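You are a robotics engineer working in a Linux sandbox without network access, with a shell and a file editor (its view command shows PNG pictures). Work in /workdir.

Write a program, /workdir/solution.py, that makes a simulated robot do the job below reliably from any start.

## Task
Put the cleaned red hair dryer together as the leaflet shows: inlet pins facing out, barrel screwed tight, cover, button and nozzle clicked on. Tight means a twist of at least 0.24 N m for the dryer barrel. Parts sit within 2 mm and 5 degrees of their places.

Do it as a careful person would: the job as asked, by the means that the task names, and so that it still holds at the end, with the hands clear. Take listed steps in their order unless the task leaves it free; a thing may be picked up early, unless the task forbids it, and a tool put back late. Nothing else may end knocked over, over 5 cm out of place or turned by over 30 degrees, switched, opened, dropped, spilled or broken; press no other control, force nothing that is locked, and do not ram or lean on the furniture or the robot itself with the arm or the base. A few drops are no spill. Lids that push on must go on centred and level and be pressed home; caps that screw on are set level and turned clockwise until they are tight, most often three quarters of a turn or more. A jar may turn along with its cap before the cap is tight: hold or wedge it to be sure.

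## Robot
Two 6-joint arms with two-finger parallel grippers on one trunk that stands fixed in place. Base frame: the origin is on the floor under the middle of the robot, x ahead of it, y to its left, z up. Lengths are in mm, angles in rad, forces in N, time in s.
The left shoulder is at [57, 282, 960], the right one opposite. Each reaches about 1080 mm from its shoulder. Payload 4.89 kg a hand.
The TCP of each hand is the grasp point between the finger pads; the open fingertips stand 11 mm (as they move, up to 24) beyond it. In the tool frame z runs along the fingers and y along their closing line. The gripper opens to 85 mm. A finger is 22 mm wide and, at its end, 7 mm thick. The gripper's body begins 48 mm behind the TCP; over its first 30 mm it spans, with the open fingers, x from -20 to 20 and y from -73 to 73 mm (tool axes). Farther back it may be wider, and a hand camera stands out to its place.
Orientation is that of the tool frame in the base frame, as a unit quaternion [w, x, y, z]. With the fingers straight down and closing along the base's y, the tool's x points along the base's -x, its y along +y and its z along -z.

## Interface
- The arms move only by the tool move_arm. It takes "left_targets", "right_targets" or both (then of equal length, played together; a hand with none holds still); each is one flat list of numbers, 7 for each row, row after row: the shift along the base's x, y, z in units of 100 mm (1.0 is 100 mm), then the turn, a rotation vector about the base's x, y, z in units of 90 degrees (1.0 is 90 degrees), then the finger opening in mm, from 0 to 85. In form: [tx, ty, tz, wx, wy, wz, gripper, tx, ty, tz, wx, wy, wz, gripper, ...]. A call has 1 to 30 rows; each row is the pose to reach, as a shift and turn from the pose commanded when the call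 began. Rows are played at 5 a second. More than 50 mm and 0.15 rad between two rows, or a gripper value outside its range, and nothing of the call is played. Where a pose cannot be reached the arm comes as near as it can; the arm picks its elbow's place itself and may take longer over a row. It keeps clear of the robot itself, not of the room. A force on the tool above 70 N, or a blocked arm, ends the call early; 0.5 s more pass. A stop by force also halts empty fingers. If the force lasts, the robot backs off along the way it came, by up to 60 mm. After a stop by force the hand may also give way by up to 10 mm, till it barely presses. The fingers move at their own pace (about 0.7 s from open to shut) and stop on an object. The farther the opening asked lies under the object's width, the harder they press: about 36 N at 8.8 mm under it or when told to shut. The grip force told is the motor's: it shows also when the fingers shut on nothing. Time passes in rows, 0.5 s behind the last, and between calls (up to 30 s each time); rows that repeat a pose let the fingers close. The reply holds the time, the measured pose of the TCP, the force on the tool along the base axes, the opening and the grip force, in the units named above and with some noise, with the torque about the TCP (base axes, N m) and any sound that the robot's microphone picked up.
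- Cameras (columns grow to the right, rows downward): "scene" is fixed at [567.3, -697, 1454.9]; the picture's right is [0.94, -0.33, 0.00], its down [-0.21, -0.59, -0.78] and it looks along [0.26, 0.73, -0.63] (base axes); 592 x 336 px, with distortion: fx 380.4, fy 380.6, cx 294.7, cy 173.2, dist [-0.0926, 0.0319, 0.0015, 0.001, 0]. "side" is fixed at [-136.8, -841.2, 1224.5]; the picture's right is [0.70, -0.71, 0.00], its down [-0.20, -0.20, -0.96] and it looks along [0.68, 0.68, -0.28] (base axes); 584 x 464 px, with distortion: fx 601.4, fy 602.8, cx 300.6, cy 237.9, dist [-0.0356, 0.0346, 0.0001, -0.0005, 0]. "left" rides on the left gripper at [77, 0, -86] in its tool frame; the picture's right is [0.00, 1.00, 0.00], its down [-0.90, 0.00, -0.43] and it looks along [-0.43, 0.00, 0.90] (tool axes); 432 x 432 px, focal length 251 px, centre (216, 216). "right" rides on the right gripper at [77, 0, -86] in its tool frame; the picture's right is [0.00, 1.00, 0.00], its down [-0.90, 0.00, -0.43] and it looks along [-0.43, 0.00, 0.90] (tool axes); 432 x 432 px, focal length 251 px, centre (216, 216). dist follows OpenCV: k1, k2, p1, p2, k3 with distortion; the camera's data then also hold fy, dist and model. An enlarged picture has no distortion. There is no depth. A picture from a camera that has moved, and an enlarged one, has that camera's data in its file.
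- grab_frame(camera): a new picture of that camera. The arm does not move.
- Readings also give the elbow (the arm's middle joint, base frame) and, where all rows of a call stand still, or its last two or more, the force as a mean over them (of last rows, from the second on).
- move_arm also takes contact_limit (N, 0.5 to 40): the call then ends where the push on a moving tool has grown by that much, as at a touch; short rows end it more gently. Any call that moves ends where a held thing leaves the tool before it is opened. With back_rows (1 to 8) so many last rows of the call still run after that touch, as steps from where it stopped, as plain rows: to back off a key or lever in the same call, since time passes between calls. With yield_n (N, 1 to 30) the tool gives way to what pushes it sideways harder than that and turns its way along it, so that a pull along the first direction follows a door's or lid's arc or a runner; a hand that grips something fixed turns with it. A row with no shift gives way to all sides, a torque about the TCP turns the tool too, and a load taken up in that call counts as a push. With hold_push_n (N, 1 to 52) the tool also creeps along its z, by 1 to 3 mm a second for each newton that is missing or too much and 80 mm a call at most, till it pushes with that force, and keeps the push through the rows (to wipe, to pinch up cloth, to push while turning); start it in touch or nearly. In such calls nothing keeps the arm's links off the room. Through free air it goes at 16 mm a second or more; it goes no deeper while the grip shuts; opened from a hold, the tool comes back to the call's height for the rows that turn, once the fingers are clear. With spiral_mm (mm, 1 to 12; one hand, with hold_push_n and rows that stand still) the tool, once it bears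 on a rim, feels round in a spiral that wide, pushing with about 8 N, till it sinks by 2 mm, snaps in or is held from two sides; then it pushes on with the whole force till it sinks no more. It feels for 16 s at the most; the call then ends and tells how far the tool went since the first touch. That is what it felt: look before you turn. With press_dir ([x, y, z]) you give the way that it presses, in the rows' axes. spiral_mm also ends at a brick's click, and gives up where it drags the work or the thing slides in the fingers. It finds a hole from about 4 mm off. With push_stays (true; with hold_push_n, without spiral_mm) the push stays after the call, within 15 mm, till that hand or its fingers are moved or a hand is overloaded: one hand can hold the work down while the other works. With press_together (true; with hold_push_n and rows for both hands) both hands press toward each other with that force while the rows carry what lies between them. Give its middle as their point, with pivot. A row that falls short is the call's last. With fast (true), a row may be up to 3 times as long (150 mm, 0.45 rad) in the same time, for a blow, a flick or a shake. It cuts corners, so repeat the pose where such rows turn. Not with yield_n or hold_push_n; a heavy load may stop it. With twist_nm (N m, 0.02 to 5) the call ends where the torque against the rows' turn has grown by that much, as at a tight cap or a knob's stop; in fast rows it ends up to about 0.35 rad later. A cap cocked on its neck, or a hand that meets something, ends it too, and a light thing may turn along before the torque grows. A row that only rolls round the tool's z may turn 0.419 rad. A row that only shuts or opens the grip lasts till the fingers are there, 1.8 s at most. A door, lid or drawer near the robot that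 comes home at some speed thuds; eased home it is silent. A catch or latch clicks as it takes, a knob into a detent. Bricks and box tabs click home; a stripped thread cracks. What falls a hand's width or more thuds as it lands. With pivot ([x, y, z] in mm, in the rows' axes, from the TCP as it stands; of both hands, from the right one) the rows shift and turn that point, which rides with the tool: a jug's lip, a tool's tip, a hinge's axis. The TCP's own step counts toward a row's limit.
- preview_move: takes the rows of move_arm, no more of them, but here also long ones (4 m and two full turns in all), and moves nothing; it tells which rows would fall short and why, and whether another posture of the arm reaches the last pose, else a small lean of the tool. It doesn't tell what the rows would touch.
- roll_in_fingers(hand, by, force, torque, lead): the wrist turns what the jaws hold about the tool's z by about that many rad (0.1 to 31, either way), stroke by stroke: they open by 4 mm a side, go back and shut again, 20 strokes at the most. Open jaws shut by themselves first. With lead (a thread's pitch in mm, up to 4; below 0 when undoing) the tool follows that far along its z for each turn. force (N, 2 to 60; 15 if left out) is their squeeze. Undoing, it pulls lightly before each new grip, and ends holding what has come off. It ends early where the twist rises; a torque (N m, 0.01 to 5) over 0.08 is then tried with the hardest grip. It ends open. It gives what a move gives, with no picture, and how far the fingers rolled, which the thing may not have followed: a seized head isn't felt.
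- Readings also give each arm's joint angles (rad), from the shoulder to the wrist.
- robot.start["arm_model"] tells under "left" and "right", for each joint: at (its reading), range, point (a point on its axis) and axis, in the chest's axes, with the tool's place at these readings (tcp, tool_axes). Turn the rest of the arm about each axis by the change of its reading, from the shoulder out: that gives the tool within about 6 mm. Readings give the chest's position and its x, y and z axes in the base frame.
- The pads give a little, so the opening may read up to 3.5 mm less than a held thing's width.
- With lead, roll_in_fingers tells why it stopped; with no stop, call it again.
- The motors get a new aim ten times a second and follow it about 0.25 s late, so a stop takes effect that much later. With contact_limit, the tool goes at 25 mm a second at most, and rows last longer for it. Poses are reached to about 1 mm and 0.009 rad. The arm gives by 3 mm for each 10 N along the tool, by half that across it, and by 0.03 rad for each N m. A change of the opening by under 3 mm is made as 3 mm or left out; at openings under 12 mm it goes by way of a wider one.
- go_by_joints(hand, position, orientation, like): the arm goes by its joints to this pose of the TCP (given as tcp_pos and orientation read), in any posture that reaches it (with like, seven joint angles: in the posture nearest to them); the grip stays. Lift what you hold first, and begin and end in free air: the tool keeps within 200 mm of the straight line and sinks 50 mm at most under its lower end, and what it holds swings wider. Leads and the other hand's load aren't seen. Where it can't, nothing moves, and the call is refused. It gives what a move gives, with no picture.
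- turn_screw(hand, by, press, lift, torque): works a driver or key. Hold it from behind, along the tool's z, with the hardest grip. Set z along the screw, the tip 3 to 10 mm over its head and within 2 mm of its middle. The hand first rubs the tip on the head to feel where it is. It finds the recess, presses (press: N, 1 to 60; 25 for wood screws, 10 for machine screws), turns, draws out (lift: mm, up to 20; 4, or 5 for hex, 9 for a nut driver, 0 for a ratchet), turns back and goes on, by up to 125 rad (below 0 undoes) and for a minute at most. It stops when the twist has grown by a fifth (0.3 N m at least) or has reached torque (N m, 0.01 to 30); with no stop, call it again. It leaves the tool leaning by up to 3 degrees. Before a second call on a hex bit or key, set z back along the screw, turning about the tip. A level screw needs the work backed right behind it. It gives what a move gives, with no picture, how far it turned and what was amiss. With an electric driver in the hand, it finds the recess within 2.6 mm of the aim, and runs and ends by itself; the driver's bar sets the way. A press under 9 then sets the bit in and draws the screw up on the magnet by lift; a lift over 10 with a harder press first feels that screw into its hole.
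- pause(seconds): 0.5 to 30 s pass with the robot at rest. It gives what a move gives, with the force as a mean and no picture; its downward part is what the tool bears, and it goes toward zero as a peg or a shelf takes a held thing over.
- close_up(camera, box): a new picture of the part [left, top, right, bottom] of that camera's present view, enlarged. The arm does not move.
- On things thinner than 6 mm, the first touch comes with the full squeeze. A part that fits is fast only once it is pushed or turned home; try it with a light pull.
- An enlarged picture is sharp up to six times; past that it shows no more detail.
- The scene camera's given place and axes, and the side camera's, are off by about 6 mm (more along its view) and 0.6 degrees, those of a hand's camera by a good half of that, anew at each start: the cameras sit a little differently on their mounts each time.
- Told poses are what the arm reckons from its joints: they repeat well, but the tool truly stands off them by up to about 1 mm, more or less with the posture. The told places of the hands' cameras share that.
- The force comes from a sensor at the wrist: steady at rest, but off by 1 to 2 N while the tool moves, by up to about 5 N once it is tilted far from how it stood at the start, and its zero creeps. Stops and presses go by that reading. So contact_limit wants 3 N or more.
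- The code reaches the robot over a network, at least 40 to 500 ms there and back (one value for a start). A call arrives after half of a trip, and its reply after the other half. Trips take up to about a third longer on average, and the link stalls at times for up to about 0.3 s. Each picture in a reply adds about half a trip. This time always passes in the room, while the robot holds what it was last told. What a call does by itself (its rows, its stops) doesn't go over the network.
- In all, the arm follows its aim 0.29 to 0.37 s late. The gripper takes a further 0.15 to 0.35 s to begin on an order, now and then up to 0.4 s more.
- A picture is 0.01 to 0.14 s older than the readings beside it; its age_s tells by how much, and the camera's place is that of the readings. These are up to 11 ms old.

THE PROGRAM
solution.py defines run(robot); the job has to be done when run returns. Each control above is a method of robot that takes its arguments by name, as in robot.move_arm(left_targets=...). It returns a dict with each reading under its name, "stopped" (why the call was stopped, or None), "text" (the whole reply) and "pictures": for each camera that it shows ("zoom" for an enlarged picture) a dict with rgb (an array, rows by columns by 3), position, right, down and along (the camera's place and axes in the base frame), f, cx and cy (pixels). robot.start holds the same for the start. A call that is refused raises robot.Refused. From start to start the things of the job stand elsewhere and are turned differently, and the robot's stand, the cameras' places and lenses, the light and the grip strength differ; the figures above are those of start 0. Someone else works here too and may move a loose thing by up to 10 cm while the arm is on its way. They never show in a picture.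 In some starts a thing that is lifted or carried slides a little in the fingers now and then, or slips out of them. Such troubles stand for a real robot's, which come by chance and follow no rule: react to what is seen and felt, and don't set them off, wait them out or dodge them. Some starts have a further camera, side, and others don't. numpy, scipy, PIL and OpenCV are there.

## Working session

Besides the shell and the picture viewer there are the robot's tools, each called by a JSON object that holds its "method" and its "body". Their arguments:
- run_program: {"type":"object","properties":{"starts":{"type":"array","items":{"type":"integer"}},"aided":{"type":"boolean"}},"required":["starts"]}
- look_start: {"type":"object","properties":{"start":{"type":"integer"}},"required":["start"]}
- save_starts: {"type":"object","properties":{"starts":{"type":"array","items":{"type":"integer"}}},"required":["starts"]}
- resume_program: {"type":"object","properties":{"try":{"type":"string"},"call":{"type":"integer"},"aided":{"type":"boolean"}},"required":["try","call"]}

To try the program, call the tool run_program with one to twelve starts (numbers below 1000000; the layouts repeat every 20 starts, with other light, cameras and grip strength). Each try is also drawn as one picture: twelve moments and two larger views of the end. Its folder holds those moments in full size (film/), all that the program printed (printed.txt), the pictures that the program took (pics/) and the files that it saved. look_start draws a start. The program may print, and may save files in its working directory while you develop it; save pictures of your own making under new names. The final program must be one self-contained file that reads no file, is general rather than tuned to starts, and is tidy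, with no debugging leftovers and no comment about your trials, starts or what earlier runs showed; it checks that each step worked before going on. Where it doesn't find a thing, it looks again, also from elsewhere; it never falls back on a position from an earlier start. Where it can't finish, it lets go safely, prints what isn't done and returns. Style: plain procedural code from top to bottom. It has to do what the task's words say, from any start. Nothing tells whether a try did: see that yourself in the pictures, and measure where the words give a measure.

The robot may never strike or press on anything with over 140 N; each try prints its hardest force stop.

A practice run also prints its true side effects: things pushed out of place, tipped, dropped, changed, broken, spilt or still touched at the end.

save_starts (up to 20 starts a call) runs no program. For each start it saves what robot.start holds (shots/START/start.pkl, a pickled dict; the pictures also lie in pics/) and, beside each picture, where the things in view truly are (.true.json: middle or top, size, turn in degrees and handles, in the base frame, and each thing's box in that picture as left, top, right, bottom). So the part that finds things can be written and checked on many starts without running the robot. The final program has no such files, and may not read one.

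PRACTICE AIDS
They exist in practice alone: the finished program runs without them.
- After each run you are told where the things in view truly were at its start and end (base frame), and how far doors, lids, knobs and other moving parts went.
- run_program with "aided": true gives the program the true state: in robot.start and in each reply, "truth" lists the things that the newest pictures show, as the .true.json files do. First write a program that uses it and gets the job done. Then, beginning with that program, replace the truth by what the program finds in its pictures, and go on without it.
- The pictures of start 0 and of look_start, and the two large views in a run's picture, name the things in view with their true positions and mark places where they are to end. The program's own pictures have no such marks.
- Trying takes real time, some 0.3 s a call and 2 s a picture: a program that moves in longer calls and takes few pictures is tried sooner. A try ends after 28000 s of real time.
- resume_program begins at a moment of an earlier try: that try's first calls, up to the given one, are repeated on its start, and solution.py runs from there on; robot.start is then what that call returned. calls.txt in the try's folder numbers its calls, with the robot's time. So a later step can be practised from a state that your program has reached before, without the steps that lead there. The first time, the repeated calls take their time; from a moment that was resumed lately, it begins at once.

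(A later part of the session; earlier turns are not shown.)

```bash
cd /workdir && cat src/00_head.py src/40_arm.py src/90_main.py dev/off.py
```

```text
"""Assembles the red hair dryer in the order of its leaflet.

Parts are found in the hand cameras by matching small edge models, stood upright where they lie or are out of
reach, measured again in the fingers, fitted by feel and checked by eye. Lengths are in mm, angles in degrees.
"""
from functools import lru_cache
from itertools import product

import cv2
import numpy as np
from scipy.spatial import cKDTree
from scipy.spatial.transform import Rotation

HANDS = ("left", "right")
X, Y, Z = np.eye(3)


# ---------------------------------------------------------------- poses (4 x 4 matrices)

def unit(v):
    v = np.asarray(v, float)
    return v / (np.linalg.norm(v, axis=-1, keepdims=True) + 1e-12)


def shift(x=0.0, y=0.0, z=0.0):
    pose = np.eye(4)
    pose[:3, 3] = x, y, z
    return pose


def spin(rotvec):
    """A turn about the origin, given as a rotation vector in rad."""
    pose = np.eye(4)
    pose[:3, :3] = cv2.Rodrigues(np.asarray(rotvec, float))[0]
    return pose


def turn(axis, degrees):
    return spin(unit(axis) * np.radians(degrees))


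def about(point, motion):
    """The same motion with its centre moved to the point."""
    return shift(*point) @ motion @ shift(*-np.asarray(point, float))


def placed(pose, point):
    pose = pose.copy()
    pose[:3, 3] = point
    return pose


def inv(pose):
    return np.linalg.inv(pose)


def apply(pose, points):
    return np.asarray(points) @ pose[:3, :3].T + pose[:3, 3]


def rotvec_between(start, end):
    return Rotation.from_matrix(end[:3, :3] @ start[:3, :3].T).as_rotvec()


def angle(a, b):
    return np.degrees(np.arccos(np.clip(unit(a) @ unit(b), -1, 1)))


def heading(v):
    return np.degrees(np.arctan2(v[1], v[0]))


def align(a, b):
    """The shortest turn that takes direction a to direction b."""
    axis = np.cross(unit(a), unit(b))
    if np.linalg.norm(axis) < 1e-6:
        axis = np.cross(a, X if abs(unit(a)[0]) < 0.9 else Y)
    return turn(axis, angle(a, b))


def levelled(pose):
    """The pose with its small tilt taken out."""
    return about(pose[:3, 3], align(pose[:3, 2], Z)) @ pose


def between(start, end, share):
    pose = spin(rotvec_between(start, end) * share) @ start
    return placed(pose, start[:3, 3] + share * (end[:3, 3] - start[:3, 3]))


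# ---------------------------------------------------------------- the arms

DOWN = turn(Y, 180)  # fingers straight down, closing along the base's y
CAMERA = shift(77, 0, -86) @ turn(Y, -25.45) @ turn(Z, 90)  # in the tool's frame, as built
EYE = {hand: CAMERA for hand in HANDS}  # the same, as measured
TINT = {hand: np.zeros(3) for hand in HANDS}  # the hue that each hand's camera gives the table
UPPER_ARM, FOREARM, WRIST_OFFSET, WRIST_LINK, HAND_LENGTH = 425.0, 392.0, 134.0, 100.0, 242.0
MAX_SPAN, MAX_ROLL = 809.0, 163.0
ARM_RADII = np.array([70, 70, 62, 50, 50, 76])  # at the points that posture gives, from the wrist to the elbow


def side(hand):
    return 1.0 if hand == "left" else -1.0


def shoulder(hand):
    return np.array([60.0, 420.0 * side(hand), 960.0])


def other_hand(hand):
    return HANDS[1 - HANDS.index(hand)]


@lru_cache(None)
def parked(hand):
    return placed(turn(Y, -15) @ DOWN, (480, 300 * side(hand), 1080))


def near_parked(hand, points):
    """Whether any of the points is close to this hand or its wrist, where they wait while the other hand works."""
    back, offsets = -parked(hand)[:3, 2], points - parked(hand)[:3, 3]
    return np.linalg.norm(offsets - np.outer(np.clip(offsets @ back, 0, 340), back), axis=1).min() < 180


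def posture(hand, tool):
    """Inverse kinematics: the roll joint's angle and the places of elbow and wrist, or None if out of reach."""
    wrist = tool[:3, 3] - HAND_LENGTH * tool[:3, 2] - shoulder(hand)
    distance = np.hypot(wrist[0], wrist[1])
    if distance < 300:
        return None
    swing = np.arctan2(wrist[1], wrist[0]) + side(hand) * np.arcsin(WRIST_OFFSET / distance)
    out, across = np.array([np.cos(swing), np.sin(swing), 0]), np.array([-np.sin(swing), np.cos(swing), 0])
    link = unit(np.cross(tool[:3, 2], across))
    bend = wrist - WRIST_LINK * link
    u, z = bend @ out, bend[2]
    span = np.hypot(u, z)
    roll = heading([-link @ tool[:3, 0], -link @ tool[:3, 1]])
    if not 330 < span < MAX_SPAN or abs(tool[:3, 2] @ across) > 0.9 or abs(roll) > MAX_ROLL or link @ out < -0.1:
        return None
    lift = np.arctan2(z, u) + np.arccos((span ** 2 + UPPER_ARM ** 2 - FOREARM ** 2) / (2 * span * UPPER_ARM))
    elbow = UPPER_ARM * (np.cos(lift) * out + np.sin(lift) * Z)
    forearm_end = u * out + z * Z
    joints = [wrist, bend, forearm_end, 0.7 * forearm_end + 0.3 * elbow, 0.35 * forearm_end + 0.65 * elbow, elbow]
    joints = np.array(joints) + shoulder(hand)
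    if near_parked(other_hand(hand), np.vstack([joints, tool[:3, 3], tool[:3, 3] - 120 * tool[:3, 2]])):
        return None
    return dict(roll=roll, span=span, joints=joints)


def tip_length(opening):
    """How far the fingertips stand beyond the TCP."""
    return float(np.interp(opening, (14, 28, 42, 55, 70, 85), (24.6, 24.0, 22.6, 20.3, 16.6, 11.6)))


def gripper_boxes(opening):
    """The hand as boxes in the tool's frame: rows of low and high corners, with the two pads first."""
    half, tip = opening / 2, tip_length(opening)
    finger = [((-11, half, tip - 38), (11, half + 6.7, tip)), ((-8, half + 6.7, tip - 44), (8, half + 14, tip - 6)),
              ((-14, half + 2, tip - 58), (14, half + 35, tip - 43))]
    for share in (0.17, 0.5, 0.83):
        y, z = half + 8 + share * (5 - half), tip - 45 - share * (tip + 37)
        finger.append(((-20, y - 10, z - 11), (20, y + 10, z + 11)))
        y, z = half + 28 + share * (38 - half), tip - 52 - share * (22 + tip + 0.25 * opening)
        finger.append(((-14, y - 12, z - 11), (14, y + 9, z + 11)))
    right = np.array(finger, float)
    left = np.sort(right * (1, -1, 1), axis=1)
    body = [((-20, -43, -100), (20, 43, -49)), ((-38, -38, -200), (38, 38, -100)), ((62, -16, -122), (103, 16, -83)),
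            ((38, -6, -132), (62, 6, -105)), ((-58, -20, -128), (-28, 20, -84))]
    return np.concatenate([right[:1], left[:1], right[1:], left[1:], body])


@lru_cache(None)
def gripper_cloud(opening):
    """Points on the hand's outside, and the height each should keep over things."""
    points, height = [], []
    for k, (low, high) in enumerate(gripper_boxes(opening)):
        steps = np.ceil((high - low) / (4 if k < 2 else 9)).astype(int) + 1
        grid = np.stack(np.meshgrid(*[np.linspace(a, b, n) for a, b, n in zip(low, high, steps)]), -1).reshape(-1, 3)
        grid = grid[np.any(np.isclose(grid, low) | np.isclose(grid, high), axis=1)]
        if k < 2:  # the pads' tips are chamfered
            grid[:, 0] *= np.where(grid[:, 2] > high[2] - 1, 0.75, 1)
        points.append(grid)
        height.append(np.clip((tip_length(opening) - grid[:, 2]) / 8, 0.8, 8))
    return np.concatenate(points), np.concatenate(height)


@lru_cache(None)
def gripper_shape(opening):
    """What the hand hides from its own camera."""
    solids = [block("black", *zip(low - 0.8, high + 0.8)) for low, high in gripper_boxes(opening)[:-4]]
    return shape(*solids, spacing=20)


def open_pads_shape():
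    """The two finger pads at the widest opening, each a rubber face on a backing."""
    face = np.array([(10.93, -25.93), (-10.93, -25.93), (-10.93, 8.31), (-8.02, 11.5), (8.02, 11.5), (10.93, 8.31)])

    def slab(y0, y1):
        return loft("black", [[(k * x, y, k * z) for x, z in face] for y, k in ((y0, 0), (y0, 1), (y1, 1), (y1, 0))])

    return shape(slab(42.78, 44.31), slab(44.31, 49.44), slab(-44.31, -42.78), slab(-49.44, -44.31), spacing=1.5)


# ---------------------------------------------------------------- the job

def get_bearings(attempt):
    """Calibrates the hands' cameras, and finds the housing, the parts and what stands round them."""
    for name in loose_parts():
        forget(name)
    for hand in HANDS:
        travel(hand, shift(-40 * (attempt % 3)) @ over_table(250 * side(hand)), 85)
        calibrate(hand)
    find_housing()
    ROOM["table"] = WHERE["housing"][2, 3] - BOARD_THICKNESS
    views = survey(attempt)
    map_room(views)
    find_parts(views)
    MEASURED.add("housing")


def look_round(name, attempt, troubled):
    """Surveys the table anew after a trouble, and from place after place while a part is missing."""
    if "housing" not in MEASURED:
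        get_bearings(attempt)
    elif troubled:
        find_parts(survey(attempt))
    if any(other not in WHERE for other in PARTS):
        find_parts(survey(attempt + 1))
    if name not in WHERE or len(REFUTED[name]) > 1:  # it may have been taken for another part
        for other in set(loose_parts()) - MEASURED:
            forget(other)
        find_parts(survey(attempt + 2), name)


def neighbours_of(name, gap):
    points = skin_of(name)[::20, :2]
    return [other for other in loose_parts() if other != name
            and np.linalg.norm(points[:, None] - skin_of(other)[::20, :2], axis=2).min() < gap]


def advance(name):
    """Makes the next move toward fitting the part."""
    if name not in WHERE:
        raise Trouble(f"the {name} is not to be seen")
    for other in neighbours_of(name, 30):
        if other not in MEASURED:
            inspect(other)
    views, way_known = inspect(name)
    if way_known and in_seat(name):
        if finish(reach_over(name), name):
            return
        if PARTS[name]["joint"] == "click":  # a pull at it could lift the whole dryer
            raise Trouble(f"the {name} does not click home")
    plan = plan_next(name, way_known)
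    if plan and plan["name"] != name:
        views, _ = inspect(plan["name"])
        plan = plan_standing(plan["name"])
    if plan is None:
        return drag(name)
    take(plan, views)
    if plan["rest"] is None:
        fit_in(plan["hand"])
    else:
        stand_down(plan["hand"], plan["rest"])


def left_over():
    return [name for name in PARTS if name not in ASSEMBLED]


def assemble():
    """Works on the parts in their order, looking round anew after each trouble, till all are in or one won't go in."""
    attempts, troubled = dict.fromkeys(PARTS, 0), False
    while left_over() and attempts[left_over()[0]] < 12:
        name = left_over()[0]
        try:
            for hand in HANDS if troubled else ():
                empty_hand(hand)
            look_round(name, attempts[name], troubled)
            troubled = False
            advance(name)
        except Trouble as trouble:
            print(trouble)
            troubled = True
        attempts[name] += 1


def run(robot):
    LINK.update(robot=robot, reading=dict(robot.start))
    for hand in HANDS:
        AIM[hand], OPENING[hand] = tool_pose(hand), 85.0
        play(hand, line(AIM[hand], parked(hand), 25))
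    assemble()
    for hand in HANDS:
        try:
            empty_hand(hand)
            travel(hand, parked(hand), 85)
        except Trouble as trouble:
            print(trouble)
    print("Not done: " + ", ".join(left_over()) if left_over() else "The hair dryer is put together.")
# offline helpers
import pickle,glob,time,sys
import os
for f in sorted(glob.glob(os.environ.get('SRC','/workdir/src')+'/*.py')): exec(open(f).read())
np.set_printoptions(precision=2,suppress=True,linewidth=170)
EYES=pickle.load(open('/workdir/dev/eyes.pkl','rb'))
def cook(r,n=None):
    if 'eye' in r:
        v=make_view(dict(rgb=r['rgb'],f=r['f'],cx=r['centre'][0],cy=r['centre'][1]),r['eye']); v['screens']=[(gripper_shape(round(r['width'])),r['tool'])]
    else:
        v=make_view(dict(rgb=r['rgb'],f=r['f'],cx=r['centre'][0],cy=r['centre'][1]),r['tool']@EYES[n,r['hand']][0]); v['screens']=[(gripper_shape(round(r['width'])),r['tool'])]
    v['tool'],v['width']=r['tool'],r['width']; v['tint']=r.get('tint',TINT[r['hand']] if 'TINT' in globals() else 0)
    return v
def load(n): return pickle.load(open(f'/workdir/runs/008_start{n}/data.pkl','rb'))
STARTS=[3,5,6,7,11,12,14,15,18,19]
def draw(items,view,gamma=.75,occl=False):
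    im=np.clip(255*(view['rgb']/255)**gamma,0,255).astype(np.uint8).copy()
    for model,pose in items:
        i=outline(model,pose,view['eye'][:3,3]); P=apply(pose,model['points'][i])
        if occl: P=P[~screened(view,P,[it for it in items if it[0] is not model])]
        for u,v in pixels(view,P): cv2.circle(im,(int(u*4-2),int(v*4-2)),4,(0,255,255),-1,cv2.LINE_AA,2)
    return im
def show(rows,scale=.7,name='m'):
    h=max(i.shape[0] for r in rows for i in r); w=max(i.shape[1] for r in rows for i in r); n=max(len(r) for r in rows)
    pad=lambda i: np.pad(i,((0,h-i.shape[0]),(0,w-i.shape[1]),(0,0)))
    im=np.vstack([np.hstack([pad(i) for i in r]+[np.zeros((h,w,3),np.uint8)]*(n-len(r))) for r in rows]); cv2.imwrite(f'/workdir/pics/{name}.png',cv2.resize(im[...,::-1],None,fx=scale,fy=scale,interpolation=cv2.INTER_AREA))
def fmt(p): return f"{p[:3,3]} z{p[:3,2]} yaw {heading(p[:3,0]):.1f}"
def ck(run,call):
    import gzip
    for k,v in pickle.load(gzip.open(f'/workdir/runs/{run}/ck{call}.pkl.gz','rb')).items():
        globals()[k].clear(); (globals()[k].extend if isinstance(v,list) else globals()[k].update)(v)
def why(hand,start,goal,opening,maps,load=None):
    high=over_loose_parts(maps); lowest=min(start[2,3],goal[2,3])
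    for height in [lowest] + [h for h in ROOM["table"] + np.arange(90, 400, 20) if h > lowest]:
        up, over = raised(hand, start, height), raised(hand, goal, height)
        def code(p,m,h):
            a=posture(hand,p)
            if a is None: return 'X'
            if np.any(a["joints"][:, 2] - 62 < m["arm"][cells(a["joints"])]): return 'A'
            return str(min(9,clearance(hand,p,opening,m,load,h)))
        print(round(height),''.join(code(p,maps,0) for p in sweep(hand,start,up,12)),'|',''.join(code(p,high,16) for p in [up]+sweep(hand,up,over)),'|',''.join(code(p,maps,0) for p in sweep(hand,over,goal,12)))
def rec(run):
    files=sorted(glob.glob(f'/workdir/runs/{run}/pics/*_zoom.png'),key=lambda f:int(f.split('/')[-1].split('_')[0]))
    R=pickle.load(open(f'/workdir/runs/{run}/record.pkl','rb'))
    return {r['call']:dict(r,file=f) for r,f in zip(R[::-1],files[::-1])}
def view_of(run,r): return cook(dict(r,rgb=cv2.imread(r['file'])[...,::-1].copy()))
def state(r):
    WHERE.clear(); WHERE.update(r['WHERE']); HELD.clear(); HELD.update(r['HELD']); ASSEMBLED[:]=r['ASSEMBLED']; ROOM['table']=r['table']
def survey_views(run,R,calls):
    out=[]
    for k in range(0,24,4):
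        q=[view_of(run,R[c]) for c in calls[k:k+4]]; first=q[0]
        rgb=np.vstack([np.hstack([v['rgb'] for v in row]) for row in (q[:2],q[2:])])
        view=make_view(dict(rgb=rgb,f=first['f'],cx=first['centre'][0],cy=first['centre'][1]),first['eye'])
        seam=slice(len(rgb)//2-3,len(rgb)//2+3); view['gx'][:,seam]=view['gy'][seam]=0
        if 'TINT' in globals(): view['tint']=TINT[R[calls[k]]['hand']]=np.median(hues_and_lightness(rgb)[0],(0,1))
        out.append(dict(view,screens=first['screens']))
    return out
def first_survey(run):
    R=rec(run); c0=min(int(f.split('ck')[-1].split('.')[0]) for f in glob.glob(f'/workdir/runs/{run}/ck*'))
    ck(run,c0); views=survey_views(run,R,[c for c in sorted(R) if c<=c0][-24:])
    housing=in_place(['board','sheet',*PARTS])
    for view in views: view["eye"] = WHERE["board"] @ inv(fit(MODELS['board'], WHERE["board"], [view], housing, (3, 2, 1), FLAT)) @ view["eye"]
    return views
```

```bash
cd /workdir && cat src/20_parts.py src/30_vision.py
```

```text
# ---------------------------------------------------------------- the dryer's parts, each upright on its own origin

BOARD_HALF, BOARD_MIDDLE, BOARD_THICKNESS = np.array([350.0, 115.0]), np.array([50.0, 55.0]), 12.0
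LEAFLET_LEAN = 30.0


def housing_shape():
    walls = [block("red", (33, 164), ys, (10, 30)) for ys in ((-18, -15.5), (15.5, 18))]
    ribs = [block("black", xs, (-14.5, 14.5), (12, 29.4)) for xs in ((65.3, 66.3), (93.6, 98), (125.6, 132.2))]
    posts = [block("red", (160.6, 163.6), ys, (12, 30)) for ys in ((-14.5, -9.2), (9.2, 14.5))]
    return shape(tube("red", 31.6, 37, 0, 48), tube("black", 31.6, 33.6, 48, 58),
                 lathe("red", [(3, 2), (3, 44), (1.1, 47), (0, 47)], n=16), lathe("grey", [(32, 3), (0, 3)]),
                 block("red", (36, 164), (-15.5, 15.5), (9.5, 12)), *walls, *ribs, *posts)


def board_shape():
    """The board's outline and the blocks of the nest on it, in the frame of the housing that they hold."""
    rim = np.array([(*(BOARD_MIDDLE + BOARD_HALF * corner), 0) for corner in ((-1, -1), (1, -1), (1, 1), (-1, 1))])
    round_body = [moved(turn(Z, a), block("tan", (38, 52), (-12, 12), (0, 26))) for a in (60, 180, 300)]
    by_handle = [block("tan", (121, 145), ys, (0, 26)) for ys in ((-25, -19), (19, 25))]
    foot = mark(rim - BOARD_THICKNESS * Z, np.array([-Y, X, Y, -X]))
    return shape(mark(rim), foot, *round_body, *by_handle)


def leaflet_shape():
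    """The lowest row of the leaflet's pictures, as it leans back toward its x."""
    frames = [mark(np.array([(0, y, 8), (0, y + 80.6, 8), (0, y + 80.6, 95), (0, y, 95)]), -X)
              for y in np.arange(-201.5, 200, 161.2)]
    paper = block("paper", (0, 1), (-210, 210), (0, 95))
    return shape(*[moved(turn(Y, LEAFLET_LEAN), solid) for solid in [paper, *frames]], spacing=5)


def switch_shape(colour):
    return shape(block(colour, (-12, 12), (-14, 14), (0, 26), 1.2),
                 lathe(colour, [(5.5, 26), (5.5, 35), (4.2, 37), (0, 37)], n=24))


def pins_shape():
    return shape(*[moved(shift(13, y, 13) @ turn(Y, 90), mark(circle(1.85, 0, n=8))) for y in (-4.4, 4.4)])


def button_shape():
    return shape(lathe("white", [(0, 8), (3.6, 8), (3.6, 0), (7, 0), (7, 10.8), (5.8, 12), (0, 12)], n=24),
                 mark(circle(6.9, 11, n=24)))


def cover_shape():
    def section(x, outer, inner):
        half = [(outer[0], 0), outer, (-outer[0], outer[1]), (-outer[0], 0)]
        return [(x, y, z) for y, z in half + [(-inner[0], 0), (-inner[0], inner[1]), inner, (inner[0], 0)]]

    walls, end = ((18, 11), (15.5, 9)), ((16.7, 10), (16.7, 10))
    channel = loft("red", [section(-62, *end), section(-62, *walls), section(62, *walls), section(62, *end)])
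    holes = [mark(circle(6.4, z, x, 0, 24), normal) for x in (-22, 10) for z, normal in ((11, Z), (9, -Z))]
    return shape(channel, block("red", (-61.9, -59), (-15.5, 15.5), (0, 9)), *holes,
                 tube("white", 0, 2.75, 11, 18.5, -45.7, 0, 16))


def guard_shape():
    rings = [tube("grey", r - 1, r + 1, 1.5, 1.6) for r in (11.9, 16.4, 20.9, 25.4, 29.3)]
    return shape(tube("grey", 3.5, 7.5, 0, 10.8, n=24), *rings)


def fan_shape():
    blade = block("white", (7, 28), (-8, 8), (-0.4, 0.4))
    blades = [moved(turn(Z, k * 360 / 7) @ shift(z=5.2) @ turn(X, 37.5), blade) for k in range(7)]
    return shape(tube("white", 3.5, 7.5, 0, 20.5, n=24), *blades)


def motor_shape():
    return shape(lathe("black", [(0, 0), (31, 0), (31, 5.5), (33.4, 5.5), (33.4, 7.6), (0, 7.6)]),
                 lathe("grey", [(14.1, 7.6), (14.1, 34), (12, 36.8), (0, 36.8)]),
                 mark(circle(10.4, 36.8)), *[mark(circle(r, 7.6)) for r in (26.4, 22.1, 18.1)])


def coil_shape():
    fins = [moved(turn(Z, a), block("tan", (-18.7, 18.7), (-0.7, 0.7), (33.5, 66))) for a in (0, 60, 120)]
    return shape(tube("grey", 0, 19, 0, 33.5), tube("tan", 17, 18.6, 37, 59.5), *fins)


def barrel_shape():
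    foot = [(34, 0), (37.1, 0)]
    outside = [(37.1, 15.4), (27.1, 40), (27.1, 90.3), (24.9, 90.3), (24.9, 100.3), (24, 102.3)]
    bands = [mark(circle(37.2, z), unit(circle(1, 0))) for z in (3.8, 11.3)]
    return shape(lathe("red", foot + outside + [(23.2, 102.3), (23.2, 40), (34, 12)] + foot), *bands)


def grille_shape():
    profile = [(0, 0), (22.5, 0), (22.5, 6), (24.7, 6), (24.7, 7.6), (7, 7.6), (7, 17), (5.6, 19), (2.8, 19.9), (0, 20)]
    return shape(lathe("grey", profile), *[mark(circle(r, 7.6)) for r in (19.6, 16.2, 13.9, 11.7)])


def nozzle_shape():
    unit_ring = circle(1, 0)
    oval = np.sign(unit_ring) * np.abs(unit_ring) ** 0.4
    outer, inner = oval * (33, 6.6, 0) + 66 * Z, oval * (31.4, 5, 0) + 66 * Z
    mouth = [circle(25.2, 0), circle(28.2, 0)]
    return shape(loft("black", mouth + [circle(28.2, 27.5), outer, inner, circle(25.2, 27.5)] + mouth))


def pinch(anchor, width, depths, fitting=(), axis=Y):
    """A place to hold a part: the fingers close along the axis, with their tips some depth beyond the anchor.

    The fitting depths are those at which, held from above, it can be put into its seat.
    """
    return dict(anchor=np.array(anchor, float), width=width, depths=depths, fitting=fitting, axis=axis)


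def part(model, seat, top, pinches, base="housing", folds=0, repeat=0, lying=(), alike=(), sign=None, stops=(),
         joint="loose", snug=0.0, drop=0.0):
    """Describes a part.

    seat: its place in the housing's frame, which has x along the handle; base is the part that centres it there.
    top: the point that is touched or pressed once it is in, and the opening of the fingers for that.
    folds: in how many ways it fits its seat in a full turn about its axis; 0 if in any.
    repeat: the turn about its axis after which it looks the same; 0 if it always does.
    lying: the turns that take it from upright to its other ways of resting.
    alike: the turns after which it looks nearly the same.
    sign: a small feature on one face, the turns that nothing else tells apart, and the contrast that proves it.
    stops: the tilts at which it may be let go when it can't be stood upright at once.
    joint: how it is made fast: loose, push, click or screw.
    snug: how far over its seat it begins to resist.
    drop: how far over its seat it is let go.
    """
    return dict(model=model, seat=shift(*seat), top=top, pinches=pinches, base=base, folds=folds, repeat=repeat,
                rests=[np.eye(4), *lying], alike=[np.eye(4), *alike], sign=sign, stops=stops, joint=joint, snug=snug,
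                drop=drop)


def turns_about(height, *turns):
    return [about(height * Z, turn(axis, degrees)) for axis, degrees in turns]


def switch(colour, x):
    return part(switch_shape(colour), (x, 0, 12), ((0, 0, 26), 15),
                [pinch((0, 0, 13), 28, (4, 0, -4), [-6]), pinch((0, 0, 13), 24, (4, 0, -4), axis=X)],
                folds=2, repeat=180, lying=[turn(Y, 90), turn(X, 90)], stops=[90],
                alike=[about(13 * Z, align(Z, up) @ turn(Z, yaw)) for up in (X, -X, Y, -Y, Z, -Z) for yaw in (0, 90)])


def disc_part(model, seat, hub, rim, overturned, **more):
    """A flat round part with a hub; hub and rim are (height, width), overturned is its tilt with the hub down."""
    pinches = [pinch((0, 0, hub[0]), hub[1], (4.5, 3, 1.5), (4.5, 3)), pinch((0, 0, rim[0]), rim[1], (5, 3, 1.5))]
    return part(model, (0, 0, seat), ((0, 0, model["corners"][:, 2].max()), 10.5 * (seat < 50)), pinches,
                lying=[turn(Y, overturned), turn(Y, 180)], stops=(40, 55, 66), **more)


PARTS = {
    "cord inlet": part(shape(block("black", (-13, 13), (-14, 14), (0, 26), 1.2)), (146.4, 0, 12), ((0, 0, 26), 0),
                       [pinch((0, 0, 13), 28, (4, 0, -4), [-6]), pinch((0, 0, 13), 26, (4, 0, -4), [-6], X),
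                        pinch((0, 0, 13), 26, (4, 0, -4), axis=Z)],
                       folds=1, repeat=180, lying=[turn(X, 90)], alike=turns_about(13, (Z, 90), (X, 90)),
                       sign=(pins_shape(), turns_about(13, (Y, 0), (Z, 180), (Y, 90), (Y, -90)), 0.13), stops=[90]),
    "fan switch": switch("blue", 111.8),
    "heat switch": switch("yellow", 80),
    "handle cover": part(cover_shape(), (102, 0, 30), ((32, 0, 11.7), 0),
                         [pinch((x, 0, 7), 36, (4.5, 3, 1.5, 0, -2), (4.5, 3, 1.5) * (abs(x) < 30))
                          for x in (0, -20, 20, -48, 48)],
                         folds=1, repeat=360, lying=[turn(X, 90), turn(X, -90), turn(Y, -176)],
                         alike=turns_about(5.5, (Z, 180), (X, 180), (Y, 180)),
                         stops=(30, 45, 60), joint="click", snug=2.4),
    "cool button": part(button_shape(), (56.5, 0, 41.9), ((0, 0, 12), 0),
                        [pinch((0, 0, 7.5), 14, (4.5, 2), (4.5, 2.5)), pinch((0, 0, 4.5), 14, [2]),
                         pinch((6, 0, 7.5), 14, [2.5]), pinch((-6, 0, 7.5), 14, [2.5]),
                         pinch((0, 0, 6), 12, [3], axis=Z)], "handle cover",
                        alike=turns_about(6, *[(axis, 90) for axis in circle(1, 0, n=12)]),
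                        sign=(shape(mark(circle(3.6, 0, n=24), -Z)), turns_about(6, (Y, 0), (Y, 180)), 0.07),
                        lying=[turn(Y, 90)], stops=(20, 120), joint="click", snug=1.5),
    "lint filter": disc_part(shape(tube("green", 7.5, 30.3, 0, 4.4), tube("white", 3.5, 7.5, 0, 14.4, n=24)), 4.4,
                             (11, 15), (2.2, 60.6), 156, joint="push", snug=34, drop=7),
    "hair guard": disc_part(guard_shape(), 19, (8, 15), (1, 60.6), 158,
                            alike=[shift(*step) for step in np.vstack([circle(2.2, 0, n=8), 2 * Z, -2 * Z])]
                            + turns_about(1.55, (X, 180))),
    "fan wheel": disc_part(fan_shape(), 30, (17, 15), (5, 56), 153, repeat=360 / 7),
    "dryer motor": part(motor_shape(), (0, 0, 52.5), ((0, 0, 36.2), 0),
                        [pinch((0, 0, 27), 28.2, (12, 8, 4), (12, 8)), pinch((0, 0, 5), 66.8, (8, 4))],
                        lying=[turn(Y, 125), turn(Y, 180)], stops=(25, 40, 125)),
    "heater coil": part(coil_shape(), (0, 0, 60), ((0, 0, 66), 0), [pinch((0, 0, 28), 38, (8, 4), [4])], "dryer motor",
                        repeat=60, lying=[turn(Y, 90)], stops=[90]),
    "heat sleeve": part(shape(tube("tan", 20.2, 21.8, 0, 70)), (0, 0, 60), ((0, 0, 70), 36),
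                        [pinch((0, 0, 50), 43.6, (10, 6), [6])], "heater coil", lying=[turn(Y, 90)]),
    "dryer barrel": part(barrel_shape(), (0, 0, 48), ((0, 0, 102), 42),
                         [pinch((0, 0, 72), 54, (14, 8), [8]), pinch((0, 0, 58), 54, [14])],
                         lying=[turn(Y, 98), turn(Y, 90), turn(Y, 180)], stops=[98], joint="screw", snug=6.4, drop=6.4),
    "front grille": disc_part(grille_shape(), 144, (14, 14), (5, 49.4), 148, base="dryer barrel"),
    "dryer nozzle": part(nozzle_shape(), (0, 0, 138), ((0, 0, 66), 8),
                         [pinch((0, 0, 20), 56.4, (8, 4), (8, 4), turn(Z, a)[:3, 1]) for a in (0, 20, -20, 40, -40)]
                         + [pinch((0, 0, 14), 56.4, (8, 4), axis=X), pinch((0, 0, 58), 66, (14, 8), axis=X)],
                         "dryer barrel", folds=2, repeat=180, lying=[turn(X, 90), turn(X, 120), turn(Y, 95)],
                         stops=(20, 90), joint="click", snug=10),
}
MODELS = {name: p["model"] for name, p in PARTS.items()}
MODELS.update(housing=housing_shape(), board=board_shape(), leaflet=leaflet_shape(),
              sheet=shape(moved(turn(Y, LEAFLET_LEAN), block("paper", (0, 3), (-212, 212), (-6, 297))), spacing=20))

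# ---------------------------------------------------------------- measuring a shape's pose in pictures

LEVEL, FLAT = (0.02, 0.02, 0.02, 1e6, 1e6, 0.02), (0.02, 0.02, 1e6, 1e6, 1e6, 0.02)  # what a fit may not change


def make_view(picture, eye):
    """A picture with its slopes (in 0.01 % a pixel), and the pose of its camera (x right, y down, z ahead)."""
    rgb = np.asarray(picture["rgb"], np.uint8)
    smooth = cv2.GaussianBlur(np.log(rgb + np.float32(12)), (0, 0), 1.0)
    gx, gy = (cv2.Sobel(smooth, cv2.CV_32F, dx, 1 - dx, scale=1250).round().astype(np.int16) for dx in (1, 0))
    return dict(eye=eye, f=picture["f"], centre=np.array([picture["cx"], picture["cy"]]), rgb=rgb, gx=gx, gy=gy,
                grain=max(40.0, float(np.median(np.linalg.norm(gx[::2, ::2], axis=2)))), screens=[])


def hues_and_lightness(rgb):
    """For every second pixel, the logarithms of red, green and blue over green, and of its brightness."""
    logs = np.log(cv2.GaussianBlur(np.float32(rgb), (0, 0), 1.0)[::2, ::2] + 8)
    return logs - logs[..., 1:2], logs.mean(2)


def seen_in(frame, view):
    """The same view, with its poses given in another frame."""
    back = inv(frame)
    return dict(view, eye=back @ view["eye"], screens=[(model, back @ pose) for model, pose in view["screens"]])


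def pixels(view, points):
    q = apply(inv(view["eye"]), points)
    return view["centre"] + view["f"] * q[..., :2] / np.maximum(q[..., 2:], 1.0)


def in_picture(view, uv, border=3):
    return np.all((uv > border) & (uv < np.array(view["rgb"].shape[1::-1]) - border), axis=-1)


def sample(image, uv):
    """The image's values at an array (rows, columns, 2) of pixel positions."""
    return cv2.remap(image, (uv - 0.5).astype(np.float32), None, cv2.INTER_LINEAR, borderMode=cv2.BORDER_CONSTANT)


def hidden(model, eye, points, slack=1.0):
    """Which points lie behind the model as seen from the eye; all in the model's frame."""
    faces = model["faces"][np.sum(model["face_normals"] * (eye - model["faces"][:, 0]), 1) > 0] - eye
    rays = points - eye
    reach = np.linalg.norm(rays, axis=1)
    rays = rays / reach[:, None]
    sides = np.cross(faces, np.roll(faces, -1, 1))
    ray, face = np.nonzero((rays @ sides[:, 0].T < 0) & (rays @ sides[:, 1].T < 0) & (rays @ sides[:, 2].T < 0))
    normal = sides[face].sum(1)
    depth = np.sum(normal * faces[face, 0], 1) / np.sum(normal * rays[ray], 1)
    result = np.zeros(len(points), bool)
    result[ray[(depth > 0) & (depth < reach[ray] - slack)]] = True
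    return result


def screened(view, points, others=()):
    """Which points are out of the picture, or behind the gripper or other (model, pose) pairs."""
    eye = view["eye"][:3, 3]
    result = ~in_picture(view, pixels(view, points))
    for model, pose in list(view["screens"]) + list(others):
        back = inv(pose)
        result |= hidden(model, apply(back, eye), apply(back, points))
    return result


def outline(model, pose, eye):
    """Indices of the edge samples that show from the eye: creases that face it, and silhouettes."""
    eye = apply(inv(pose), eye)
    facing = np.einsum("ijk,ik->ij", model["normals"], eye - model["points"]) > 0
    i = np.nonzero((facing[:, 0] != facing[:, 1]) | (model["sharp"] & facing[:, 0]))[0]
    lifted = model["points"][i] + 0.25 * unit(model["normals"][i].sum(1))
    return i[~hidden(model, eye, lifted, 0.3)]


def edge_matches(model, pose, view, span, others=()):
    """Looks across each visible model edge, span mm to either side, for edges in the picture.

    Gives the points, the directions of search, the points' weights, and offsets and strengths of what was found.
    """
    eye = view["eye"][:3, 3]
    i = outline(model, pose, eye)
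    i = i[~screened(view, apply(pose, model["points"][i]), others)]
    if len(i) < 5:
        return None
    points, tangents = apply(pose, model["points"][i]), model["tangents"][i] @ pose[:3, :3].T
    across = np.cross(unit(points - eye), tangents)
    weight = model["length"][i] * np.linalg.norm(across, axis=1)
    across = unit(across)
    step = 0.8 * np.linalg.norm(points.mean(0) - eye) / view["f"]
    offsets = np.arange(-int(span / step) - 2, int(span / step) + 3) * step
    uv = pixels(view, points)
    along = unit(pixels(view, points + 0.1 * tangents) - uv)[:, None, :, None]
    scan = uv[:, None] + offsets[None, :, None] * (pixels(view, points + 0.1 * across) - uv)[:, None] * 10
    gx, gy = sample(view["gx"], scan), sample(view["gy"], scan)
    strength = np.linalg.norm(gy * along[:, :, 0] - gx * along[:, :, 1], axis=2)
    askew = np.linalg.norm(gx * along[:, :, 0] + gy * along[:, :, 1], axis=2)
    before, here, after = strength[:, :-2], strength[:, 1:-1], strength[:, 2:]
    peak = (here > before) & (here >= after)
    found = offsets[1:-1] + step * peak * 0.5 * (after - before) / np.maximum(2 * here - before - after, 1e-9)
    clean = peak * np.maximum(0, here - 1.5 * askew[:, 1:-1] - view["grain"])
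    return points, across, weight, found, clean / (clean + 3 * view["grain"])


def pull(match, drift, width):
    """For each point, the offset of the picture's edge that it most likely belongs to, and how sure that is."""
    _, _, weight, found, strength = match
    likely = strength * np.exp(-0.5 * ((found - drift[:, None]) / width) ** 2)
    keen = likely ** 3
    return np.sum(keen * found, 1) / (keen.sum(1) + 1e-12) - drift, weight * likely.max(1)


def agreement(model, pose, views, others=(), width=0.45):
    """The share of the model's visible edges that the pictures confirm."""
    confirmed, total = 0.0, 30.0
    for view in views:
        match = edge_matches(model, pose, view, 3 * width, others)
        if match:
            confirmed += pull(match, np.zeros(len(match[0])), width)[1].sum()
            total += match[2].sum()
    return confirmed / total


def fit(model, pose, views, others=(), widths=(3.0, 1.6, 0.8, 0.4), stiff=(0.02,) * 6):
    """Moves the model till its edges lie on those in the pictures. Stiff holds back shifts and turns (x, y, z)."""
    for width in widths:
        matches = [m for m in (edge_matches(model, pose, v, 3 * width, others) for v in views) if m]
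        if not matches:
            break
        pivot = apply(pose, model["corners"].mean(0))
        levers = [np.hstack([m[1], np.cross(m[0] - pivot, m[1]) / 30]) for m in matches]
        change = np.zeros(6)
        for _ in range(5):
            left, right = np.diag(stiff) * 1.0, -np.multiply(stiff, change)
            for match, lever in zip(matches, levers):
                offset, trust = pull(match, lever @ change, width)
                left += lever.T @ (lever * trust[:, None])
                right += lever.T @ (offset * trust)
            change += np.linalg.solve(left, right)
        pose = shift(*change[:3]) @ about(pivot, spin(change[3:] / 30)) @ pose
    return pose
```

```bash
cd /workdir && sed -n '/^ *46[0-9] /,/^ *482 /p' runs/041_start338/log.txt | cut -c1-220 | head -60; head -5 runs/041_start338/log.txt | cut -c1-200; cat dev/log.py | head -80
```

```text
461   944  pose dryer nozzle [ 912.9 -103.4  752.2] z[0. 0. 1.] y89.9 0.64
461   944  take dryer nozzle right w 66 open 80 tool [ 912.3 -103.4  813.7] z[ 0.17 -0.   -0.98] y179.9 rest 0 cost 0.8
463   951   take sees [ 913.  -103.3  751.8] z[-0.  0.  1.] y89.9 0.62
465   954   feel 4.0 short -0.4  F [-1.   0.3  1.3]
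467   958  stand down
468   958   held [22.2 -1.3 59.7] z[-0.7  -0.   -0.72] y92.9 moved [12.  -1.3 -1.1] 34.1 sure 0.54 w 65.6
470   966   held [21.5 -1.4 62.1] z[-0.7  -0.   -0.71] y93.1 moved [-0.7 -0.1  2.5] 0.5 sure 0.51 w 65.6
471   969   feel 4.0 short 10.6 [  91.75 -109.13   -4.64] F [0.2 0.6 2. ]
something is in the way of the dryer nozzle
471   969 empty right True 65.6
472   970  stand down
473   970   held [10.   0.1 61.2] z[-0.18 -0.   -0.98] y89.8 moved [-11.5   1.6  -0.9] 34.3 sure 0.68 w 65.6
475   973   held [22.   0.1 59.8] z[-0.7  -0.   -0.72] y90.5 moved [12.   0.  -1.4] 33.7 sure 0.53 w 65.6
476   977   feel 4.0 short 17.4 [ 227.17 -113.9    -8.13] F [ 0.3 -0.3  0.3]
something is in the way of the dryer nozzle
476   977  stand down
477   977   held [22.3  0.1 59.5] z[-0.7  -0.   -0.72] y90.5 moved [ 0.3 -0.  -0.3] 0.1 sure 0.51 w 65.6
479   982   held [21.4 -0.6 62.3] z[-0.7  -0.   -0.71] y90.4 moved [-0.9 -0.8  2.8] 0.5 sure 0.53 w 65.6
480   984   feel 4.0 short 10.5 [  -4.   -119.78   -4.53] F [0.8 0.  2.2]
something is in the way of the dryer nozzle
484   991 survey 1
516  1014 search dryer nozzle [696.  185.4 741.4] z[-0.01  0.01  1.  ] y113.0 0.54 
516  1014 == dryer nozzle
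521  1031  pose dryer nozzle [697.  186.1 739.2] z[ 0. -0.  1.] y113.0 0.65
521  1031  take dryer nozzle left w 56.4 open 70.4 tool [697.  186.1 771.2] z[-0.  0. -1.] y133.0 rest None cost 0.7
524  1036   take sees [696.8 186.  739.4] z[ 0. -0.  1.] y112.9 0.56
526  1040   feel 4.0 short -0.1  F [ 0.3 -0.2  1.2]
530  1049  held [ 0.2 -0.2 31.7] z[ 0.    0.01 -1.  ] y19.2 moved [ 0.1 -0.2 -0.3] 0.4 sure 0.56 w 56.0
531  1049  measure_base sees dryer barrel [790.9 174.  799.2] z[ 0. -0.  1.] y0.2 True 0.61
533  1055  feel 4.0 short 12.1 [  0.1    1.86 147.06] F [ 0.4 -0.5  0.1]
534  1058     ! move_arm  heard snap
534  1058  feel 40 short 13.6 [  0.18   2.17 138.56] F [-4.8  1.4 24.7]
539  1066   feel 4.0 short 5.9  F [ 0.3 -0.2  1.6]
541  1069  touch 0 excess 0.87
The hair dryer is put together.
544  1074 END 161.688805209
  6     6 calibrated left [-1.13 -2.18 -7.1 ]
 11    13 calibrated right [ 1.56 -1.76 -4.72]
 17    19  search housing [787.9 173.5 750.1] z[0.03 0.02 1.  ] y-90.3 0.45 
 21    29  measure_housing sees [790.2 173.9 751.2] z[-0.  0.  1.] y-90.0 0.53
 21    29 housing [790.2 173.9 751.2] z[-0.  0.  1.] y-90.0

# ---- dev logging
import pickle, sys, time, traceback
np.set_printoptions(precision=2,suppress=True,linewidth=170)
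CALLS=[0]; VIEWS=[]; DEPTH=[0]
def fmt(p): return f"{p[:3,3].round(1)} z{p[:3,2]} y{heading(p[:3,0]):.1f}"
def say(*a): print(f"{CALLS[0]:3d} {float(LINK['reading'].get('t',0)):5.0f}"+' '*DEPTH[0],*a)
_act=act
def act(control,**a):
    r=_act(control,**a); CALLS[0]+=1
    if r.get('stopped') and 'force on the tool changed' not in r['stopped'] or r.get('heard'): say('  !',control,(r.get('stopped') or '')[:110],'heard',r.get('heard'))
    if control=='roll_in_fingers': say('  roll',r.get('fingers rolled'),r.get('strokes'))
    if a.get('hold_push_n')==6: say('  twist')
    if 'spiral_mm' in a: say('  spiral',' | '.join(r['text'].split('chest axes')[1].split('\n')[1:])[:200])
    return r
_photograph=photograph
def photograph(hand,box):
    v=_photograph(hand,box); v['tool'],v['width'],v['hand'],v['call']=tool_pose(hand),float(reading(hand,'width')),hand,CALLS[0]
    VIEWS.append(v); del VIEWS[:-6]
    RECORD.append(dict({k:v[k] for k in ('eye','f','centre','tool','width','hand','call','tint')},WHERE=dict(WHERE),HELD=dict(HELD),ASSEMBLED=list(ASSEMBLED),table=ROOM['table']))
    return v
RECORD=[]
def snap(tag,items,view):
    im=np.clip(255*(view['rgb']/255)**0.75,0,255).astype(np.uint8).copy()
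    for model,pose in items:
        i=outline(model,pose,view['eye'][:3,3]); P=apply(pose,model['points'][i]); P=P[~screened(view,P)]
        for u,v in pixels(view,P): cv2.circle(im,(int(u*4-2),int(v*4-2)),4,(0,255,255),-1,cv2.LINE_AA,2)
    cv2.imwrite(f'o{view["call"]:03d}_{tag.replace(" ","_")}.jpg',im[...,::-1])
STATE=('FALLEN','TINT','WHERE','HELD','AIM','OPENING','EYE','ROOM','ASSEMBLED','MEASURED','REFUTED','FAILED')
def checkpoint():
    import gzip; pickle.dump({k:globals()[k] for k in STATE},gzip.open(f'ck{CALLS[0]}.pkl.gz','wb',1))
def restore(robot,path,call):
    import gzip; LINK.update(robot=robot,reading=dict(robot.start)); CALLS[0]=call
    for k,v in pickle.load(gzip.open(path,'rb')).items():
        globals()[k].clear(); (globals()[k].extend if isinstance(v,list) else globals()[k].update)(v)
    MEASURED.add('housing')
def hook(fn,before=None,after=None):
    inner=globals()[fn]
    def outer(*a,**k):
        if before: before(*a,**k)
        DEPTH[0]+=1
        try: r=inner(*a,**k)
        finally: DEPTH[0]-=1
        if after: after(r,*a,**k)
        return r
    globals()[fn]=outer
LAST={}
def _adv(name): say('==',name); checkpoint()
hook('advance',_adv)
hook('find_housing',after=lambda r: say('housing',fmt(WHERE['housing'])))
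hook('calibrate',after=lambda r,h: say('calibrated',h,(inv(CAMERA)@EYE[h])[:3,3]))
hook('search',after=lambda r,name,views,around=None,*a,**k: (around is None or k.get('perched')) and say('search',name,None if r[0][1] is None else fmt(r[0][1]),round(r[0][0],2),'perched'*k.get('perched',0)))
def _best(r,name,views):
    say('pose',name,fmt(r[0]),round(r[1],2))
    for v in views[-2:]: snap('look '+name,[(MODELS[name],r[0])],v)
hook('best_pose',after=_best)
hook('sign_strength',after=lambda r,name,pose,views: r is not None and say('sign',sign_normal(name,pose),round(r,3)))
def _take(plan,views):
    g=plan['grasp']; t=WHERE[plan['name']]@plan['approach']
    say('take',plan['name'],plan['hand'],'w',g['width'],'open',plan['opening'],'tool',fmt(t),'rest',None if plan['rest'] is None else round(angle(plan['rest'][:3,2],Z)),'cost',round(plan['cost'],1))
hook('take',_take)
hook('agreement',after=lambda r,model,pose,views,*a,**k: LAST.update(agree=r,model=model,pose=pose) or (sys._getframe(2).f_code.co_name in ('take','measure_housing') and (say(sys._getframe(2).f_code.co_name,'sees',fmt(pose),round(r,2)),snap('pre',[(model,pose)],views[0]))))
def _base(r,hand,base,least=0.2):
    v=VIEWS[-1]; others=screens_of(base,WHERE[base])+[(MODELS[HELD[hand][0]],tool_pose(hand)@HELD[hand][1])]
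    say('measure_base sees',base,fmt(WHERE[base]),r,round(_agree(MODELS[base],WHERE[base],[v],others),2)); snap('pre',[(MODELS[base],WHERE[base])],v)
hook('measure_base',after=_base)
def _held(r,hand):
    n,p=HELD[hand]; v=VIEWS[-1]; d=p[:3,3]-LAST['held'][:3,3]
    say('held',fmt(p),'moved',d.round(1),round(angle(p[:3,2],LAST['held'][:3,2]),1),'sure',round(_agree(MODELS[n],v['tool']@p,[v]),2),'w',reading(hand,'width')); snap('held '+n,[(MODELS[n],v['tool']@p)],v)
_agree=agreement
hook('measure_held',lambda hand: LAST.update(held=HELD[hand][1]),_held)
def _feel(r,hand,goal,step=3.,limit=4.):
    at=(inv(WHERE['housing'])@tool_pose(hand)@HELD[hand][1])[:3,3] if hand in HELD else ''
    say('feel',limit,'short',round(r,1),at,'F',reading(hand,'ft_force'))
hook('feel_way',after=_feel)
hook('touch_top',after=lambda r,hand,name,force=0: say('touch',force,'excess',round(r,2)))
hook('plan_dragging',after=lambda r,name: say('drag',name,r and (r[0],fmt(r[1]),(r[2]-r[1])[:3,3])))
hook('stand_down',lambda hand,rest: say('stand down'))
hook('survey',lambda attempt: say('survey',attempt))
hook('empty_hand',lambda hand: (hand in HELD or AIM[hand][2,3]<940) and say('empty',hand,hand in HELD,reading(hand,'width')))
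```

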